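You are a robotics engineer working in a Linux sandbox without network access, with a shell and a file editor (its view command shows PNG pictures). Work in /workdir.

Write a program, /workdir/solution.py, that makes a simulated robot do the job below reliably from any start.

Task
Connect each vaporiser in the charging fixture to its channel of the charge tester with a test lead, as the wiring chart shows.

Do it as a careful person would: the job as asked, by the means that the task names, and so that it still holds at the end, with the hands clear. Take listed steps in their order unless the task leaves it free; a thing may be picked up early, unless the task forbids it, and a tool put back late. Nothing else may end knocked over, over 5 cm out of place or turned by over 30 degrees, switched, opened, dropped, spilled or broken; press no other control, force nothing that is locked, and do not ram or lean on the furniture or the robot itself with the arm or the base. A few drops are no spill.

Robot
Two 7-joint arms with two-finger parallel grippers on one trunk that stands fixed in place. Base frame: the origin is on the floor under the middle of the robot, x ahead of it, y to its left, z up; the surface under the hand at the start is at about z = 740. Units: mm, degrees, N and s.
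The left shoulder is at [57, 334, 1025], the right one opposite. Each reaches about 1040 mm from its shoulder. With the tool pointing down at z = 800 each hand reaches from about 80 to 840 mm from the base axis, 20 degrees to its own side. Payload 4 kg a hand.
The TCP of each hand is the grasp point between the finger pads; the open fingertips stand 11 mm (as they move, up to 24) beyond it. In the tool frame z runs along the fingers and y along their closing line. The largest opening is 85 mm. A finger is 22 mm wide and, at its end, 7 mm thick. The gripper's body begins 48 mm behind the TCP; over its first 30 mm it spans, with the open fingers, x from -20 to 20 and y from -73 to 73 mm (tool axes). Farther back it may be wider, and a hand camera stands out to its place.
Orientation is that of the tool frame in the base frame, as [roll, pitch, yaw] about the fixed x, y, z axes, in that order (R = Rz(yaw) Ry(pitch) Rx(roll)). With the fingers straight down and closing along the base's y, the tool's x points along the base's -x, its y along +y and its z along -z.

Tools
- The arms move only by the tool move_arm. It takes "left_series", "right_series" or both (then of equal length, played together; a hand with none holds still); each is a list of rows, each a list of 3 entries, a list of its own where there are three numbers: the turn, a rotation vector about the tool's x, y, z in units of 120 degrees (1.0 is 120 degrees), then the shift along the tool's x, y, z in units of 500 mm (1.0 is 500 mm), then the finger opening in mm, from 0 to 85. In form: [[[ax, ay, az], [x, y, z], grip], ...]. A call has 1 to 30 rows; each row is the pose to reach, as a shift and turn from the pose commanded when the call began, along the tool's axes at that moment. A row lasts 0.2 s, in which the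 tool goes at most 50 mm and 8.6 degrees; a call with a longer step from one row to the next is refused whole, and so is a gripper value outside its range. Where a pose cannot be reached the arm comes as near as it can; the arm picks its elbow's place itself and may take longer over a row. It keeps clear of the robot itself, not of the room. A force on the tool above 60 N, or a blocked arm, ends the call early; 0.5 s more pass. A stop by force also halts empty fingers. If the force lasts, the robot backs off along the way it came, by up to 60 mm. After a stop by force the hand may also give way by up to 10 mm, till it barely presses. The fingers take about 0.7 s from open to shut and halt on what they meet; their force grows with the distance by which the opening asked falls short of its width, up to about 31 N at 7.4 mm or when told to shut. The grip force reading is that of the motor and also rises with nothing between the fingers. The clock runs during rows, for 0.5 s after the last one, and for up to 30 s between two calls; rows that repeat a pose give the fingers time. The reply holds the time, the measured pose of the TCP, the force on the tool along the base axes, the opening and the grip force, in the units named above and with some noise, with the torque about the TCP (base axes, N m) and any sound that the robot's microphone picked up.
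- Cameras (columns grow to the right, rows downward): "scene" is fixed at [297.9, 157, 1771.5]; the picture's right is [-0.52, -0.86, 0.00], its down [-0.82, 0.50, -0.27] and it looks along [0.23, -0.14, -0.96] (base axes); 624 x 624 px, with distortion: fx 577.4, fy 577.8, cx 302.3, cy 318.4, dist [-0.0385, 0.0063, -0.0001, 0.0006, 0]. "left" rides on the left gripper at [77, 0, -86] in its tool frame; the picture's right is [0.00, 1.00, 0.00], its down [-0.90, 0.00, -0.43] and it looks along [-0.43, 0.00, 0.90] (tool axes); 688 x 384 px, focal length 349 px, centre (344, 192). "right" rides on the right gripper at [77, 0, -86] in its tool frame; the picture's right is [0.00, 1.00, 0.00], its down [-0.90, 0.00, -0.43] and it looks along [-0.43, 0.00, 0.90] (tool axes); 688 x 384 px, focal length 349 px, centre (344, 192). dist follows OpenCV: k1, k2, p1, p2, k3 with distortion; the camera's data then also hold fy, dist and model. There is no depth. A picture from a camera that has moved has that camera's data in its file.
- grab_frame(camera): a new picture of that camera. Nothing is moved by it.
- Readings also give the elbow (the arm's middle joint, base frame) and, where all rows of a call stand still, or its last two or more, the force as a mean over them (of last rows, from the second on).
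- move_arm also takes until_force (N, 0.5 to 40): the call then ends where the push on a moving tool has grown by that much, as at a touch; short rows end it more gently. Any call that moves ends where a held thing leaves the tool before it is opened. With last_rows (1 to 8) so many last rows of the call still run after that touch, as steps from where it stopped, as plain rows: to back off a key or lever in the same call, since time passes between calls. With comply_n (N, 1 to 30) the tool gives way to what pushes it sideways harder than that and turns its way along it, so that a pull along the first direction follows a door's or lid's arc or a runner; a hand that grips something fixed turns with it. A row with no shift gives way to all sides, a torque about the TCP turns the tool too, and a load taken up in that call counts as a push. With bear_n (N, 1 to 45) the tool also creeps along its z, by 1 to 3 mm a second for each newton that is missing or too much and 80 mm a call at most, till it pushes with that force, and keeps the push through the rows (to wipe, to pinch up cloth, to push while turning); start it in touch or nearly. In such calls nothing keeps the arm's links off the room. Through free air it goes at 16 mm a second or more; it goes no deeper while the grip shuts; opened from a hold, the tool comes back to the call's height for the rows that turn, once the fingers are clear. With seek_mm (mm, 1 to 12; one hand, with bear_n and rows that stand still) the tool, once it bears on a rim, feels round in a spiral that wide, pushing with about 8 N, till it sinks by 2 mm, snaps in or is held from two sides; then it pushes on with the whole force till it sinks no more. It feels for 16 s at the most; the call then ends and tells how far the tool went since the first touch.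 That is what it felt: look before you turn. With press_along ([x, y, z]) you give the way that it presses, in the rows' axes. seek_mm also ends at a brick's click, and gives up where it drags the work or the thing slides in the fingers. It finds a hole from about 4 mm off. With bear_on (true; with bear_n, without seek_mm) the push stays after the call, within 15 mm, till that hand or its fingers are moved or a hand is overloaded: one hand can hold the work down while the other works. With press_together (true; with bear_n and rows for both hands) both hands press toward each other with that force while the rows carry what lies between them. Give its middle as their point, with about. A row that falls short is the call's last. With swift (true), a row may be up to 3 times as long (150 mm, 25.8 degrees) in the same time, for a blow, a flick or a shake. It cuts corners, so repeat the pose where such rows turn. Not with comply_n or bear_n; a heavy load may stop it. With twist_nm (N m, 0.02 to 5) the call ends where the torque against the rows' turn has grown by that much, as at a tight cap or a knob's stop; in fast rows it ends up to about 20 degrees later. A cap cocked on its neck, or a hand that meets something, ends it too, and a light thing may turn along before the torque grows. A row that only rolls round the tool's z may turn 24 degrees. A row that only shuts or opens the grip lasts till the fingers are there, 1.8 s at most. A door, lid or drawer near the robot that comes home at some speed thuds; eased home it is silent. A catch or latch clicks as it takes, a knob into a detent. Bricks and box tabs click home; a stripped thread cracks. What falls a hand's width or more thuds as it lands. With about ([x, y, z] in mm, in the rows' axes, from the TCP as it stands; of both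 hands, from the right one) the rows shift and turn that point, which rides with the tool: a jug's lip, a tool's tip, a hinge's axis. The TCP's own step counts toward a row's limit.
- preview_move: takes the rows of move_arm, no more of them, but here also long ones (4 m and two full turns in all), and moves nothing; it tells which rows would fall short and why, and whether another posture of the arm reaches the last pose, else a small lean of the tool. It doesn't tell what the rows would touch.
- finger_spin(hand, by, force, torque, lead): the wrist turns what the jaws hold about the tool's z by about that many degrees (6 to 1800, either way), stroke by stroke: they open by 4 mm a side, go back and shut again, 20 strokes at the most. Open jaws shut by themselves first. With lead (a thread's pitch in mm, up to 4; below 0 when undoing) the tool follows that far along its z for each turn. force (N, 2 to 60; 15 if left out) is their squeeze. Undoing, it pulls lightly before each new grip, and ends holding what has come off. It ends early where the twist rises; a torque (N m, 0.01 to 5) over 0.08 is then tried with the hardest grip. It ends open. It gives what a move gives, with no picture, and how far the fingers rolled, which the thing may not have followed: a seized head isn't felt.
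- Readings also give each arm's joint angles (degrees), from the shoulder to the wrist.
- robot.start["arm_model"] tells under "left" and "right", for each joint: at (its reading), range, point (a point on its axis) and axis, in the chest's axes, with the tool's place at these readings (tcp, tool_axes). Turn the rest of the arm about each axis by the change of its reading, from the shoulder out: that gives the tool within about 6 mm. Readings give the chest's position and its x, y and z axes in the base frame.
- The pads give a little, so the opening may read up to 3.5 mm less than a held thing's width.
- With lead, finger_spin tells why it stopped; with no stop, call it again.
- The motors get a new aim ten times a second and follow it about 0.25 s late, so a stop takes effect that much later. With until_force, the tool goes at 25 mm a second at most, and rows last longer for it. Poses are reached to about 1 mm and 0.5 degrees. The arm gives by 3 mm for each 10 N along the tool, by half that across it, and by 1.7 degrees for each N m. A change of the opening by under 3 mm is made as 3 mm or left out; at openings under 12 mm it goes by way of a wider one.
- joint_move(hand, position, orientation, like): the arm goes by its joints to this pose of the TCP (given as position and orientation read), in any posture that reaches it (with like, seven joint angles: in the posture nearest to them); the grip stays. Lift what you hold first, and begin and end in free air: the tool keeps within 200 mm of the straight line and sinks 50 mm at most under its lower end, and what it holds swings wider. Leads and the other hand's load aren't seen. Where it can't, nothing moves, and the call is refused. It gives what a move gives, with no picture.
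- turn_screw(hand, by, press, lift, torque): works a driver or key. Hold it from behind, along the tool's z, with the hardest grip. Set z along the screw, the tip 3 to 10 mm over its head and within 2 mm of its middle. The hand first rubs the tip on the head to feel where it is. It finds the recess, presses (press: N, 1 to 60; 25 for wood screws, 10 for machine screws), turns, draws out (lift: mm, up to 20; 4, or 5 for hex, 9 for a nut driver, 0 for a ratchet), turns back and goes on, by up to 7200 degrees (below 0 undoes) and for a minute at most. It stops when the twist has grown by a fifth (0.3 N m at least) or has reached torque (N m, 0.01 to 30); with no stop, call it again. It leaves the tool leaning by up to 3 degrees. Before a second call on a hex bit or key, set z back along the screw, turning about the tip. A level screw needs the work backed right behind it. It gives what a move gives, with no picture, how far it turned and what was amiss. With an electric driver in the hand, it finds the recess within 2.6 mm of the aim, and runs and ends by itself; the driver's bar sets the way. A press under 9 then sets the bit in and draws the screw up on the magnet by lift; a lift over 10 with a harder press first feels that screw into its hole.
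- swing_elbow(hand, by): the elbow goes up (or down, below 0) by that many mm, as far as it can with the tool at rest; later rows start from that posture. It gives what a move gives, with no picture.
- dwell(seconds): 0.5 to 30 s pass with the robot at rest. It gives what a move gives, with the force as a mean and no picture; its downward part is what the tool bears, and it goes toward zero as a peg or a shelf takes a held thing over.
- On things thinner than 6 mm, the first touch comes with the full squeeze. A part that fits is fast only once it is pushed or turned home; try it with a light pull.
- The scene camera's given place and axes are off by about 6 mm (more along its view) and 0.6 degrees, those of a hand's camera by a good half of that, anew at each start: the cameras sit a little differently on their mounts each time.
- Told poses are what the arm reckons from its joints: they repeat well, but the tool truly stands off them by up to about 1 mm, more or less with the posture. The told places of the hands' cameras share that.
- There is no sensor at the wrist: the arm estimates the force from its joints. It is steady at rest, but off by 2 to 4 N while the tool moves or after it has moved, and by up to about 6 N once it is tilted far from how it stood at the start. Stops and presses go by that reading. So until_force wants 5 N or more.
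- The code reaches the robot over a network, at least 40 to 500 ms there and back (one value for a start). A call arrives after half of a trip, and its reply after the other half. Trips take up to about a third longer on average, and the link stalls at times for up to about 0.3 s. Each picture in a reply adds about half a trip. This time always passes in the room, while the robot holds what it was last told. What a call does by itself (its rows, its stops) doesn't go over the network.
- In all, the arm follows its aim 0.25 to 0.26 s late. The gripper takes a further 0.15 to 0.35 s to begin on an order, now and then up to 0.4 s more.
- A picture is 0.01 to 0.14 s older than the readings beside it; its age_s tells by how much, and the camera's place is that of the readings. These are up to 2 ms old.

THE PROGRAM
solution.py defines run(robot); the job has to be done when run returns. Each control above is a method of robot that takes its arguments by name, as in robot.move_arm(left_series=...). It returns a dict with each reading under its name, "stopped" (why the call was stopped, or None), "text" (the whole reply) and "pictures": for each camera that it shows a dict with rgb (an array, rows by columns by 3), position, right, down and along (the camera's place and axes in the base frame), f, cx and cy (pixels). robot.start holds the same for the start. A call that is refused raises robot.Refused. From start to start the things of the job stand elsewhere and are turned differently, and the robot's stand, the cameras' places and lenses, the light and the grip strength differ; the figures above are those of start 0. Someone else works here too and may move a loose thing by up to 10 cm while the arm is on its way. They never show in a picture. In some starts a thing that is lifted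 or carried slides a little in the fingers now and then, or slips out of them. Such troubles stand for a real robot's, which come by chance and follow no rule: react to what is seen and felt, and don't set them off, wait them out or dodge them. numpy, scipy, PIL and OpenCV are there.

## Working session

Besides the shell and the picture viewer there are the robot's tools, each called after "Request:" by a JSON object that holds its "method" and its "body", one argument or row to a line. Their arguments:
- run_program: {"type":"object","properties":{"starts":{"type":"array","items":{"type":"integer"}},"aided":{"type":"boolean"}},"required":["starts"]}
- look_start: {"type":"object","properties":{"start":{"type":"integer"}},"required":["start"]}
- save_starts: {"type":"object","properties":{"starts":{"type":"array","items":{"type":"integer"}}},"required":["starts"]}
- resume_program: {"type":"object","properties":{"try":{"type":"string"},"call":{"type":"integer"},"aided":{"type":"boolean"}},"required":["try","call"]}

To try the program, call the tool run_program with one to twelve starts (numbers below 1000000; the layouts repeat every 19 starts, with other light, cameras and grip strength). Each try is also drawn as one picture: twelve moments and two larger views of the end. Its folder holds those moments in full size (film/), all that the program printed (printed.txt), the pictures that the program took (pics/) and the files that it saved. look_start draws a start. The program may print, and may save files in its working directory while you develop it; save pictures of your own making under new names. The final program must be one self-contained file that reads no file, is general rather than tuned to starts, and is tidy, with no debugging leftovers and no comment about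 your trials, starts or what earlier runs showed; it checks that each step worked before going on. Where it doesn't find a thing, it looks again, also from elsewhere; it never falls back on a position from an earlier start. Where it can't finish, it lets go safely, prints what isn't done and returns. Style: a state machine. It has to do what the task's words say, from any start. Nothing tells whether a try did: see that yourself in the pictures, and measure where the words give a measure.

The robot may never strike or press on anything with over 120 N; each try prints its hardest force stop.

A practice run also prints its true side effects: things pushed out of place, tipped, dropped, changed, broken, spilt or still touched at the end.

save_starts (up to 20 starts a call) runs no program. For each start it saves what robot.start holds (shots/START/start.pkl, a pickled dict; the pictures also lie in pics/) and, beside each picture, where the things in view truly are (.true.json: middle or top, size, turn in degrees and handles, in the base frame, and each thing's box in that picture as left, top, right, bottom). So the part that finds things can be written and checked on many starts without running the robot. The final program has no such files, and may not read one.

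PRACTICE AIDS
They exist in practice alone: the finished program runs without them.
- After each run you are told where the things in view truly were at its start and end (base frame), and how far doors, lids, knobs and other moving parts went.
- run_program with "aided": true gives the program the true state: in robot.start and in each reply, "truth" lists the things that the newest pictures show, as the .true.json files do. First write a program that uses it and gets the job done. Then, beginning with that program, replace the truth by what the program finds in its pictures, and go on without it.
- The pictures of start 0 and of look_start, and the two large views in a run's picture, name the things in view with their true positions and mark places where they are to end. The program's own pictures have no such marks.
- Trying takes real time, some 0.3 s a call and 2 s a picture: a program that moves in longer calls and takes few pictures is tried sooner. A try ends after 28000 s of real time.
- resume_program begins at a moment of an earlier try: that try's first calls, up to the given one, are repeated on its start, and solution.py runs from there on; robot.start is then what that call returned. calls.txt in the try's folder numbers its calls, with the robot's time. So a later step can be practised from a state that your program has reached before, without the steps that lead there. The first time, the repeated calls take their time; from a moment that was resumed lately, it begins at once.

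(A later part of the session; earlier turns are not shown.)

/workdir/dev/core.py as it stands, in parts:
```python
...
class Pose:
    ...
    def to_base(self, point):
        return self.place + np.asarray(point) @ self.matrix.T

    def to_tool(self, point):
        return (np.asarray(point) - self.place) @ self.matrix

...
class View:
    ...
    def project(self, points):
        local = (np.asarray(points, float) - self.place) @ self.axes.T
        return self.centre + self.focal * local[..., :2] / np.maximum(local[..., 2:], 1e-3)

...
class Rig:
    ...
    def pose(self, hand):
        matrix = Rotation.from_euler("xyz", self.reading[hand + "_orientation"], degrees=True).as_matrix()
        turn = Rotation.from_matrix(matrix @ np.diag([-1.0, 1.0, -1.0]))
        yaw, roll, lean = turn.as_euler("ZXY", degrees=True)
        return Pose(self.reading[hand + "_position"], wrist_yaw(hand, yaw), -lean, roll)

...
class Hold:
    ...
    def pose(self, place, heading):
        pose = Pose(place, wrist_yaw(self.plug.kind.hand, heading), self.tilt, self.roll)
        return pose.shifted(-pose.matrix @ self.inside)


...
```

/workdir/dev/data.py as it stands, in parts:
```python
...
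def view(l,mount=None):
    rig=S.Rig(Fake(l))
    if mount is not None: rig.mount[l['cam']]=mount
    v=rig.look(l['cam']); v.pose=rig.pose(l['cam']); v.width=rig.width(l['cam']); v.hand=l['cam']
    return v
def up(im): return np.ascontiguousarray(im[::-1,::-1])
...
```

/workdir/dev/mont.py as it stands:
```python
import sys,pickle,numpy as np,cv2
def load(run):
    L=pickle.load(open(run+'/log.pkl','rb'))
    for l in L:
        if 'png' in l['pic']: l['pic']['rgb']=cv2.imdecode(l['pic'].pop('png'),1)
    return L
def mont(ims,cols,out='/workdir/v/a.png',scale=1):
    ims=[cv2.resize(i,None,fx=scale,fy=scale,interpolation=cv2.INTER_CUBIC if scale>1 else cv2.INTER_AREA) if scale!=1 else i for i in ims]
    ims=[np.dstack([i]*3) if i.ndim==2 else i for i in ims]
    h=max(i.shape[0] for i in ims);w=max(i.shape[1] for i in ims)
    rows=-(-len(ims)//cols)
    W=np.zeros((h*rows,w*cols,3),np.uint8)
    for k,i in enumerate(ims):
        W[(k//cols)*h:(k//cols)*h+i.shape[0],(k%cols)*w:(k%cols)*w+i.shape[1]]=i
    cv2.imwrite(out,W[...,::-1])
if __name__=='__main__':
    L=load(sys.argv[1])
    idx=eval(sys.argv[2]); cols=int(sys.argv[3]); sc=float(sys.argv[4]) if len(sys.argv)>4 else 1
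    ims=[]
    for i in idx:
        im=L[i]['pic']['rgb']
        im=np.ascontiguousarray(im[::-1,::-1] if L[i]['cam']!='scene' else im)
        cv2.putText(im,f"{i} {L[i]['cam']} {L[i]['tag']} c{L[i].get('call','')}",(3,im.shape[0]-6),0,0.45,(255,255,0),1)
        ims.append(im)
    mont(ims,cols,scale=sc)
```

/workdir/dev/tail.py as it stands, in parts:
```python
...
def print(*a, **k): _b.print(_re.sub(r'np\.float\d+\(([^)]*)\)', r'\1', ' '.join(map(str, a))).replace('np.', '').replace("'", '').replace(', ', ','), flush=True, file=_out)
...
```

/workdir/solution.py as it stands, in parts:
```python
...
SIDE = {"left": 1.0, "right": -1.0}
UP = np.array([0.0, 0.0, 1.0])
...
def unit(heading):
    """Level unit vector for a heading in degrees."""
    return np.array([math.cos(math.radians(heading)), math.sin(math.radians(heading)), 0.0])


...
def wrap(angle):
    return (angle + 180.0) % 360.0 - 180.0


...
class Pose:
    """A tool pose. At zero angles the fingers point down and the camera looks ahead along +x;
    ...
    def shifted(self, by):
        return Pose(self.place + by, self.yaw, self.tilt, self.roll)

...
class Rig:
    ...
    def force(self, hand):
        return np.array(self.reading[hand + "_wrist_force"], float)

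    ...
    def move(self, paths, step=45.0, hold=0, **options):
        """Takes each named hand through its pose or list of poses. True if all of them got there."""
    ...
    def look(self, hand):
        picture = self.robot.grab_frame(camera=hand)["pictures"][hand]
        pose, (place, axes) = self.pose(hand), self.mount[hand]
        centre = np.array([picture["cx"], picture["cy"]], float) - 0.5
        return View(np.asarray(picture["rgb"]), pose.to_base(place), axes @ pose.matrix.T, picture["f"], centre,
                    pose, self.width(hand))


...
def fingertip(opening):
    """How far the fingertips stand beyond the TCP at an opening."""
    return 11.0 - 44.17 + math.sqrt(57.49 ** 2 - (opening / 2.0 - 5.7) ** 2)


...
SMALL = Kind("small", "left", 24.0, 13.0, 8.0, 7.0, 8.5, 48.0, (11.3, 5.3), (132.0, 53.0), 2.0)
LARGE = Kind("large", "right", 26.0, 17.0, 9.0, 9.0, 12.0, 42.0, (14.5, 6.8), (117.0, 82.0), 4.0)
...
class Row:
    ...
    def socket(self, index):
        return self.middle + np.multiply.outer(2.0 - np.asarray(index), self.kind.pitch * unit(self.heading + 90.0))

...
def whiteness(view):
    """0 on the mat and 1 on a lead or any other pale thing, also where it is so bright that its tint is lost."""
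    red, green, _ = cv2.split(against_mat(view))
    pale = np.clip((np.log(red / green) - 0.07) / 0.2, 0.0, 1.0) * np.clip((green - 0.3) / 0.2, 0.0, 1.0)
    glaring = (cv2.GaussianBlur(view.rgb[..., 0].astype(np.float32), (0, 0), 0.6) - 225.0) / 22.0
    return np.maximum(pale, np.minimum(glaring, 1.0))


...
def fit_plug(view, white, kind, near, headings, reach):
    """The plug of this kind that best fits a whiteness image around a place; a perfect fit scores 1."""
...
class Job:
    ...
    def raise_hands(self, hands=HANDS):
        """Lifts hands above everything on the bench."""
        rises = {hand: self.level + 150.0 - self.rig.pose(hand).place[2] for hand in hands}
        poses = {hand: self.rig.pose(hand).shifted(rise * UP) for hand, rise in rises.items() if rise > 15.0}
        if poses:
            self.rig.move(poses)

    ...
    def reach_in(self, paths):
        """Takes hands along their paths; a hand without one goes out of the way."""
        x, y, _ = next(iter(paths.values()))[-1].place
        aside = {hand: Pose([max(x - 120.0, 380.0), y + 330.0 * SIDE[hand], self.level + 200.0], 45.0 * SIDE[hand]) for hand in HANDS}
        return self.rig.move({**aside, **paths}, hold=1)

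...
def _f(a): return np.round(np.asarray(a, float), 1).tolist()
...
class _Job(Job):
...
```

View /workdir/v/a.png

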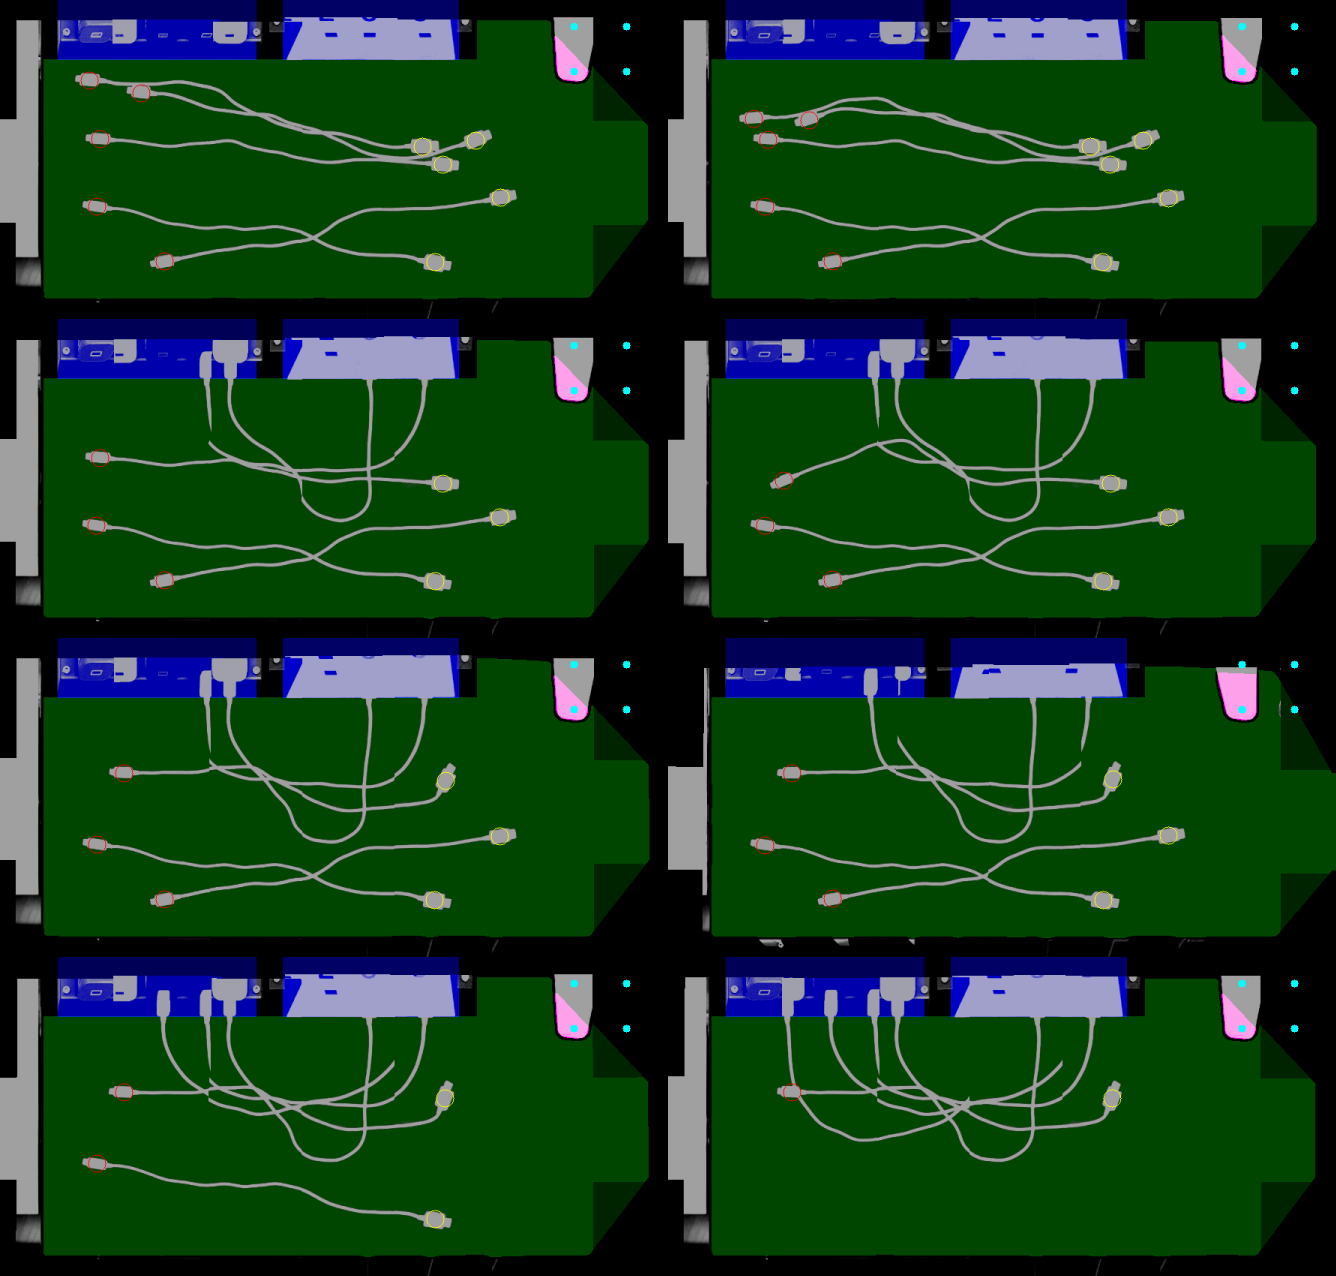

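```bash
cd /workdir && cat > /tmp/c.py <<'E'
from data import *
import sys
L=load(sys.argv[1]); cam=sys.argv[2]; c0,c1=int(sys.argv[3]),int(sys.argv[4]); ims=[]
name={'left':'small plug','right':'large plug'}[cam]
for i,l in enumerate(L):
    if l['cam']==cam and l['tag'] in ('pick','gauge','regrip') and c0<=l['call']<=c1:
        v=view(l); tip=v.pose.to_base([0,0,20]); T=[t for t in l['truth'] or [] if t['name']==name]
        t=min(T,key=lambda t:np.linalg.norm((np.array(t['centre'])-tip)[:2])) if T else None
        print(i,l['tag'],l['call'],'tool',v.pose.place.round(1),round(v.pose.yaw),round(v.pose.tilt),'w',v.width, t and ({k:t[k] for k in t if k not in('name','box')}, v.pose.to_tool(t['centre']).round(1)))
        c=v.project(np.array(t['centre'])) if t else np.array([344,190]); x,y=int(np.clip(c[0],70,618)),int(np.clip(c[1],70,314))
        im=cv2.resize(up(v.rgb[y-70:y+70,x-70:x+70]),None,fx=2.3,fy=2.3,interpolation=cv2.INTER_CUBIC); cv2.putText(im,'%d %s'%(i,l['tag']),(3,14),0,0.5,(255,255,0),1); ims.append(im)
mont(ims[:8],4)
E
./py /tmp/c.py runs/021_start52 right 135 320
```

```text
47 pick 139 tool [ 517.7 -185.7  835.1] -94 0 w 50.0 ({'centre': [517.0, -192.0, 744.0], 'size': [17.0, 9.0, 44.0], 'yaw': 176.0, 'tilt': 90, 'foot_top_z': [740.0, 749.0]}, array([-6.2, -0.6, 91.1]))
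57 pick 172 tool [ 518.8 -186.5  835.5] -95 0 w 50.0 ({'centre': [517.0, -191.0, 744.0], 'size': [17.0, 9.0, 44.0], 'yaw': 175.0, 'tilt': 90, 'foot_top_z': [740.0, 749.0]}, array([-4.8, -1.6, 91.5]))
58 gauge 198 tool [ 520.8 -135.9  863.6] 0 -10 w 16.9 ({'centre': [523.0, -136.0, 836.0], 'size': [17.0, 9.0, 44.0], 'yaw': -90.0, 'tilt': 134, 'foot_top_z': [817.0, 854.0]}, array([-7. , -0.1, 26.8]))
59 gauge 200 tool [ 506.6 -146.   863.9] 0 -10 w 16.9 ({'centre': [509.0, -146.0, 836.0], 'size': [17.0, 9.0, 44.0], 'yaw': -90.0, 'tilt': 134, 'foot_top_z': [818.0, 855.0]}, array([-7.2, -0. , 27.1]))
60 gauge 202 tool [ 524.2 -160.7  863.7] 0 -10 w 16.9 ({'centre': [526.0, -161.0, 836.0], 'size': [17.0, 9.0, 44.0], 'yaw': -90.0, 'tilt': 134, 'foot_top_z': [818.0, 855.0]}, array([-6.6, -0.3, 27. ]))
70 pick 257 tool [ 543.2 -192.9  835.9] -27 0 w 50.4 ({'centre': [544.0, -197.0, 752.0], 'size': [17.0, 9.0, 44.0], 'yaw': -131.0, 'tilt': 112, 'foot_top_z': [737.0, 767.0]}, array([-2.3, -3.4, 83.9]))
80 pick 283 tool [ 545.5 -192.2  834.4] -21 0 w 50.0 ({'centre': [544.0, -197.0, 752.0], 'size': [17.0, 9.0, 44.0], 'yaw': -129.0, 'tilt': 112, 'foot_top_z': [737.0, 767.0]}, array([-0.2, -4.9, 82.4]))
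90 pick 309 tool [ 543.2 -191.1  835.6] -22 0 w 50.0 ({'centre': [545.0, -196.0, 752.0], 'size': [17.0, 9.0, 44.0], 'yaw': -128.0, 'tilt': 112, 'foot_top_z': [737.0, 767.0]}, array([-3.7, -4. , 83.6]))
```

View /workdir/v/a.png

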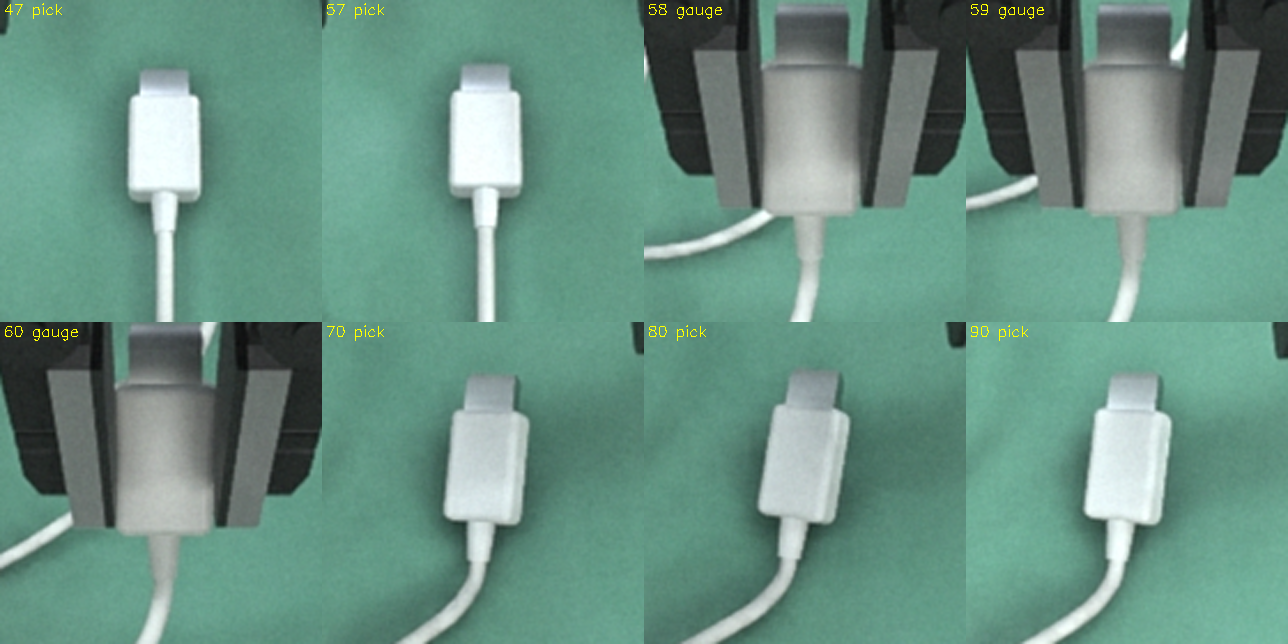

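```bash
cd /workdir && cat > dev/x1.py <<'E'
import dataclasses as _dc
def _tr(s, hand, name, near):
    R = s.rig.robot; v = s.rig.look(hand)
    c = [t for t in R.truth or [] if t['name'] == name]
    t = min(c, key=lambda t: np.linalg.norm(np.array(t['centre']) - near))
    print('   truth', R.tag, t['centre'], 'yaw', t['yaw'], 'tilt', t['tilt'], t['foot_top_z']); return v, np.array(t['centre'])
def _x(s):
    R = s.rig.robot; rig = s.rig
    for kind, near in ((LARGE, np.array([537., -346, 748])), (SMALL, np.array([595., -40, 746]))):
        hand = kind.hand; side = _dc.replace(kind, width=kind.height, height=kind.width, nose_width=kind.socket[1] - 2.3)
        s.raise_hands(); rig.opening[hand] = 50.0
        s.reach_in({hand: [Pose(np.r_[near[:2], 840.0], 90.0 * SIDE[hand])]})
        R.tag = 'x_before'; v, c = _tr(s, hand, kind.name + ' plug', near)
        fits = [fit_plug(v, whiteness(v), k, np.r_[c[:2], 740 + k.height / 2], range(0, 360, 10), 5.0) for k in (kind, side)]
        print(kind.name, [(_f(p.place), round(p.heading), round(p.score, 2)) for p in fits])
        p = max(fits, key=lambda p: p.score)
        facing = wrap(2.0 * p.heading + 180.0) / 2.0
        rig.opening[hand] = 0.0
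        top = Pose(np.r_[p.place[:2], s.level + kind.width + fingertip(0.0)] + 6.0 * unit(facing), facing)
        rig.move({hand: [top.shifted(40 * UP), top.shifted(3 * UP)]})
        rig.move({hand: top.shifted(3 * UP)}, hold=4, bear_n=7.0)
        print('  on top', _f(rig.pose(hand).place - top.place), _f(rig.force(hand)))
        now = rig.pose(hand)
        rig.move({hand: now.shifted(-(kind.width + kind.height - 2) * unit(facing))}, step=1.5, hold=3, bear_n=7.0)
        print('  rolled', _f(rig.pose(hand).place - top.place), _f(rig.force(hand)))
        R.tag = 'x_pressed'; _tr(s, hand, kind.name + ' plug', c)
        rig.move({hand: rig.pose(hand).shifted(15 * UP)}, step=5)
        rig.opening[hand] = 50.0
        rig.move({hand: Pose(np.r_[c[:2], 840.0], 90.0 * SIDE[hand])}, hold=2)
        R.tag = 'x_after'; v, c = _tr(s, hand, kind.name + ' plug', c)
        fits = [fit_plug(v, whiteness(v), k, np.r_[c[:2], 740 + k.height / 2], range(0, 360, 10), 5.0) for k in (kind, side)]
        print(kind.name, [(_f(p.place), round(p.heading), round(p.score, 2)) for p in fits])
_Job.make_room = _x
E
./build 0 9 16; cat dev/x1.py >> solution.py; sed -n 112,117p runs/021_start56/calls.txt | cut -c1-150
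```

```text
112 166.7 s grab_frame
113 168.4 s move_arm
114 168.6 s grab_frame
115 168.8 s grab_frame
116 174.5 s move_arm
117 174.7 s grab_frame
```

Request:
{"method": "resume_program", "body": {
  "try": "021_start56",
  "call": 115,
  "aided": true
}}

```text
start 56: the program ran to its end; ended at 244 s after 49 calls; force stops 0; side effects: none; picture: runs/022_start56/film.png
truly, at the start (base frame, mm): test lead middle [420.0, 30.0, 742.0]; small plug middle [422.0, 259.0, 744.0], turned -1.0 degrees; large plug middle [417.0, -200.0, 744.0], turned 179.0 degrees; test lead middle [586.0, -124.0, 749.0]; small plug middle [667.0, 76.0, 794.0], turned -33.0 degrees; large plug middle [538.0, -348.0, 744.0], turned 173.0 degrees; test lead middle [466.0, -64.0, 742.0]; small plug middle [480.0, 164.0, 744.0], turned -3.0 degrees; large plug middle [454.0, -295.0, 744.0], turned 177.0 degrees; test lead middle [566.0, -68.0, 743.0]; small plug middle [551.0, 158.0, 744.0], turned 4.0 degrees; large plug middle [589.0, -294.0, 744.0], turned 179.0 degrees; test lead middle [617.0, 30.0, 742.0]; small plug middle [629.0, 259.0, 744.0], turned -2.0 degrees; large plug middle [606.0, -200.0, 744.0], turned 178.0 degrees; pink vaporiser middle [642.0, -415.0, 795.0], turned -96.0 degrees
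truly, at the end (base frame, mm): test lead middle [420.0, 30.0, 742.0]; small plug middle [422.0, 259.0, 744.0], turned -1.0 degrees; large plug middle [417.0, -200.0, 744.0], turned 179.0 degrees; test lead middle [563.0, -216.0, 747.0]; small plug middle [593.0, -39.0, 746.0], turned 18.0 degrees; large plug middle [540.0, -365.0, 749.0], turned -55.0 degrees; test lead middle [466.0, -64.0, 742.0]; small plug middle [480.0, 164.0, 744.0], turned -3.0 degrees; large plug middle [454.0, -295.0, 744.0], turned 177.0 degrees; test lead middle [539.0, -63.0, 745.0]; small plug middle [552.0, 158.0, 744.0], turned 6.0 degrees; large plug middle [567.0, -277.0, 744.0], turned -159.0 degrees; test lead middle [563.0, 52.0, 744.0]; small plug middle [577.0, 260.0, 744.0], turned 18.0 degrees; large plug middle [530.0, -166.0, 744.0], turned -179.0 degrees; pink vaporiser middle [642.0, -415.0, 795.0], turned -96.0 degrees
```

```bash
cd /workdir && d=$(ls -dt runs/* | head -1); echo $d; cat $d/log.txt | cut -c1-200; python3 dev/mont.py $d "[-6,-5,-4,-3,-2,-1]" 3 0.65
```

```text
runs/022_start56
[15] 190s find_sockets -> read_wiring [([656.7,139.9,780.2],0.1),([657.0,-145.0,778.5],-0.1)]
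   truth x_before [543.0,-367.0,749.0] yaw -54.0 tilt 90 [740.0,758.0]
large [([542.3,-371.1,744.5],220,0.67),([542.8,-368.8,748.5],220,0.73)]
  on top [-1.1,2.0,-1.0] [-1.4,2.9,5.8]
  rolled [-15.5,18.8,-9.1] [-1.1,0.6,7.1]
   truth x_pressed [532.0,-353.0,744.0] yaw 128.0 tilt 90 [740.0,749.0]
   truth x_after [540.0,-365.0,749.0] yaw -55.0 tilt 90 [740.0,759.0]
large [([539.2,-368.7,744.5],220,0.66),([539.8,-367.1,748.5],218,0.75)]
   truth x_before [593.0,-39.0,746.0] yaw 26.0 tilt 90 [740.0,753.0]
small [([595.6,-37.9,744.0],46,0.68),([594.2,-38.3,746.5],48,0.83)]
  on top [-0.1,0.2,0.1] [-3.1,-1.2,7.3]
  rolled [-12.5,12.1,1.7] [1.1,-1.1,7.8]
   truth x_pressed [592.0,-38.0,747.0] yaw -43.0 tilt 90 [740.0,755.0]
   truth x_after [593.0,-39.0,746.0] yaw 18.0 tilt 90 [740.0,753.0]
small [([593.4,-37.0,744.0],50,0.64),([594.8,-38.1,746.5],50,0.84)]
[49] 244s _x -> None 
real 77
```

View /workdir/v/a.png

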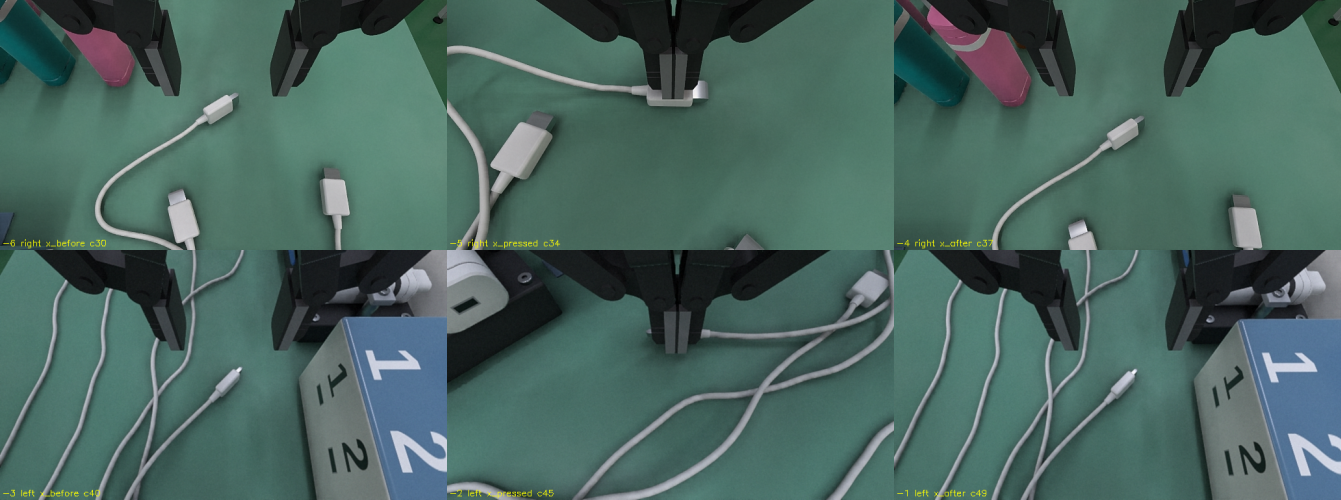

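```bash
cd /workdir; wc -l src/*.py dev/*.py; cat build; cat src/a_rig.py
```

```text
   211 src/a_rig.py
    87 src/b_calib.py
   249 src/c_bench.py
   246 src/d_leads.py
   136 src/e_room.py
   570 src/f_job.py
    58 dev/base.py
    30 dev/collect.py
  1499 dev/core.py
    47 dev/data.py
    31 dev/geo.py
    25 dev/mont.py
    29 dev/rake_tail.py
    22 dev/rec.py
    89 dev/tail.py
    33 dev/x1.py
  3362 total
#!/bin/bash
cd /workdir
if [ "$1" = final ]; then cat src/*.py > solution.py; else (cat src/*.py dev/rec.py; echo "_DBG=${1:-1}; _LEADS=${2:-9}; _SURVEYS=${3:-12}"; cat dev/tail.py) > solution.py; fi
python3 -m py_compile solution.py && (python3 -m pyflakes solution.py 2>/dev/null | grep -v redefin; true)
import itertools
import math
from dataclasses import dataclass

import cv2
import numpy as np
from scipy import ndimage, optimize
from scipy.spatial.transform import Rotation

HANDS = ("left", "right")
SIDE = {"left": 1.0, "right": -1.0}
UP = np.array([0.0, 0.0, 1.0])

# Hand camera as drawn: its place in the tool frame, and its right, down and along axes.
CAMERA_PLACE = np.array([77.0, 0.0, -86.4])
CAMERA_AXES = np.array([[0.0, 1.0, 0.0], [-0.90256, 0.0, -0.43056], [-0.43056, 0.0, 0.90256]])
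CAMERA_LEAN = 25.5


# ---------------------------------------------------------------- geometry

def unit(heading):
    """Level unit vector for a heading in degrees."""
    return np.array([math.cos(math.radians(heading)), math.sin(math.radians(heading)), 0.0])


def heading_of(vector):
    return math.degrees(math.atan2(vector[1], vector[0]))


def wrap(angle):
    return (angle + 180.0) % 360.0 - 180.0


@dataclass
class Pose:
    """A tool pose. At zero angles the fingers point down and the camera looks ahead along +x;
    yaw turns that view, tilt swings the fingers toward it and roll swings them to its left."""
    place: np.ndarray
    yaw: float = 0.0
    tilt: float = 0.0
    roll: float = 0.0

    def __post_init__(self):
        self.place = np.array(self.place, float)

    @property
    def matrix(self):
        turn = Rotation.from_euler("ZXY", [self.yaw, self.roll, -self.tilt], degrees=True)
        return turn.as_matrix() @ np.diag([-1.0, 1.0, -1.0])

    def to_base(self, point):
        return self.place + np.asarray(point) @ self.matrix.T

    def to_tool(self, point):
        return (np.asarray(point) - self.place) @ self.matrix

    def shifted(self, by):
        return Pose(self.place + by, self.yaw, self.tilt, self.roll)

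    def toward(self, other, share):
        mine, its = (np.r_[p.place, p.yaw, p.tilt, p.roll] for p in (self, other))
        mix = mine + share * (its - mine)
        return Pose(mix[:3], *mix[3:])


def wrist_yaw(hand, heading):
    """The heading as an angle within the turning range of that wrist."""
    middle = 115.0 * SIDE[hand]
    return middle + wrap(heading - middle)


class View:
    """A picture with the place and axes of the camera that took it."""

    def __init__(self, rgb, place, axes, focal, centre, tool=None, opening=None):
        self.rgb, self.place, self.axes, self.focal, self.centre = rgb, place, axes, focal, centre
        self.tool, self.opening = tool, opening

    def project(self, points):
        local = (np.asarray(points, float) - self.place) @ self.axes.T
        return self.centre + self.focal * local[..., :2] / np.maximum(local[..., 2:], 1e-3)

    def rays(self, pixels):
        flat = (np.asarray(pixels, float) - self.centre) / self.focal
        return np.concatenate([flat, np.ones_like(flat[..., :1])], -1) @ self.axes

    def meet(self, pixels, normal, offset):
        """Where the pixels' rays meet the plane normal . x = offset."""
        rays = self.rays(pixels)
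        return self.place + rays * ((offset - self.place @ normal) / (rays @ normal))[..., None]

    def sample(self, image, points):
        """Values of an image of this view at points in space; NaN outside the picture."""
        pixels = self.project(points).astype(np.float32)
        return cv2.remap(image.astype(np.float32), pixels[..., 0], pixels[..., 1], cv2.INTER_LINEAR,
                         borderMode=cv2.BORDER_CONSTANT, borderValue=(np.nan,) * 4)


# ---------------------------------------------------------------- the robot

REST = np.array([430.0, 190.0, 1085.0])
REST_JOINTS = [5.0, 15.0, -27.0, 82.0, 7.0, 84.0, 150.0]


class Rig:
    """Moves, grips and looks in terms of base-frame poses."""

    def __init__(self, robot):
        self.robot = robot
        self.reading = robot.start
        self.opening = {hand: 85.0 for hand in HANDS}
        self.mount = {hand: (CAMERA_PLACE, CAMERA_AXES) for hand in HANDS}

    def pose(self, hand):
        matrix = Rotation.from_euler("xyz", self.reading[hand + "_orientation"], degrees=True).as_matrix()
        turn = Rotation.from_matrix(matrix @ np.diag([-1.0, 1.0, -1.0]))
        yaw, roll, lean = turn.as_euler("ZXY", degrees=True)
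        return Pose(self.reading[hand + "_position"], wrist_yaw(hand, yaw), -lean, roll)

    def force(self, hand):
        return np.array(self.reading[hand + "_wrist_force"], float)

    def width(self, hand):
        return self.reading[hand + "_gripper_width"]

    def heard(self, sound):
        return sound in str(self.reading.get("heard") or "")

    def settle(self):
        self.reading = self.robot.dwell(seconds=0.5)

    def move(self, paths, step=45.0, hold=0, **options):
        """Takes each named hand through its pose or list of poses. True if all of them got there."""
        paths = {hand: path if isinstance(path, list) else [path] for hand, path in paths.items()}
        trail = {hand: [self.pose(hand)] for hand in paths}
        for leg in range(max(map(len, paths.values()))):
            ends = {hand: (trail[hand][-1], path[min(leg, len(path) - 1)]) for hand, path in paths.items()}
            rows = max(self._rows_between(a, b, step) for a, b in ends.values())
            for hand, (a, b) in ends.items():
                trail[hand] += [a.toward(b, k / rows) for k in range(1, rows + 1)]
        trail = {hand: poses[1:] + poses[-1:] * hold for hand, poses in trail.items()}
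        while all(trail.values()):
            series = {hand: self._rows(hand, poses) for hand, poses in trail.items()}
            count = min(map(len, series.values()))
            series = {hand + "_series": rows[:count] for hand, rows in series.items()}
            self.reading = self.robot.move_arm(**series, **options)
            if self.reading["stopped"] or not all(self.is_at(hand, poses[count - 1]) for hand, poses in trail.items()):
                return False
            trail = {hand: poses[count:] for hand, poses in trail.items()}
        return True

    def is_at(self, hand, pose):
        now = self.pose(hand)
        turn = Rotation.from_matrix(now.matrix.T @ pose.matrix).magnitude()
        return np.linalg.norm(now.place - pose.place) < 15.0 and math.degrees(turn) < 6.0

    def trim(self, poses):
        """Takes out what is left of the miss after a longer move."""
        for _ in range(2):
            off = {hand: pose for hand, pose in poses.items() if np.abs(self.pose(hand).place - pose.place).max() > 0.35}
            if off:
                self.move(off)

    def rest(self, hand):
        """Brings a raised hand to its resting place, with the arm in its usual posture."""
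        place = REST * [1.0, SIDE[hand], 1.0]
        try:
            self.reading = self.robot.joint_move(hand=hand, position=place.tolist(), orientation=[180.0, 0.0, 180.0],
                                                 like=REST_JOINTS)
        except self.robot.Refused:
            self.move({hand: Pose(place)})

    def contorted(self, hand):
        joints = self.reading[hand + "_joint angles"]
        return abs(joints[2]) > 85.0 or abs(joints[4]) > 100.0 or joints[5] < 0.0

    @staticmethod
    def _rows_between(a, b, step):
        turn = abs(a.yaw - b.yaw) ** 2 + (abs(a.tilt - b.tilt) + abs(a.roll - b.roll)) ** 2
        return max(1, math.ceil(np.linalg.norm(a.place - b.place) / step), math.ceil(math.sqrt(turn) / 7.0))

    def _rows(self, hand, poses):
        """Rows for as many of the poses as one call can hold."""
        now, rows = self.pose(hand), []
        for pose in poses[:30]:
            turn = Rotation.from_matrix(now.matrix.T @ pose.matrix).as_rotvec(degrees=True) / 120.0
            shift = now.to_tool(pose.place) / 500.0
            if max(np.linalg.norm(turn), np.linalg.norm(shift)) > 1.0:
                break
            rows.append([turn.tolist(), shift.tolist(), float(self.opening[hand])])
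        return rows

    def grip(self, openings):
        """Sets finger openings with the arms at rest."""
        self.opening.update(openings)
        series = {hand + "_series": [[[0, 0, 0], [0, 0, 0], float(width)]] for hand, width in openings.items()}
        self.reading = self.robot.move_arm(**series)

    def look(self, hand):
        picture = self.robot.grab_frame(camera=hand)["pictures"][hand]
        pose, (place, axes) = self.pose(hand), self.mount[hand]
        centre = np.array([picture["cx"], picture["cy"]], float) - 0.5
        return View(np.asarray(picture["rgb"]), pose.to_base(place), axes @ pose.matrix.T, picture["f"], centre,
                    pose, self.width(hand))


def camera_pose(place, yaw, lean):
    """The tool pose that puts the hand camera at a place, looking `lean` degrees up from straight down."""
    pose = Pose(place, yaw, lean - CAMERA_LEAN)
    return pose.shifted(-pose.matrix @ CAMERA_PLACE)
```

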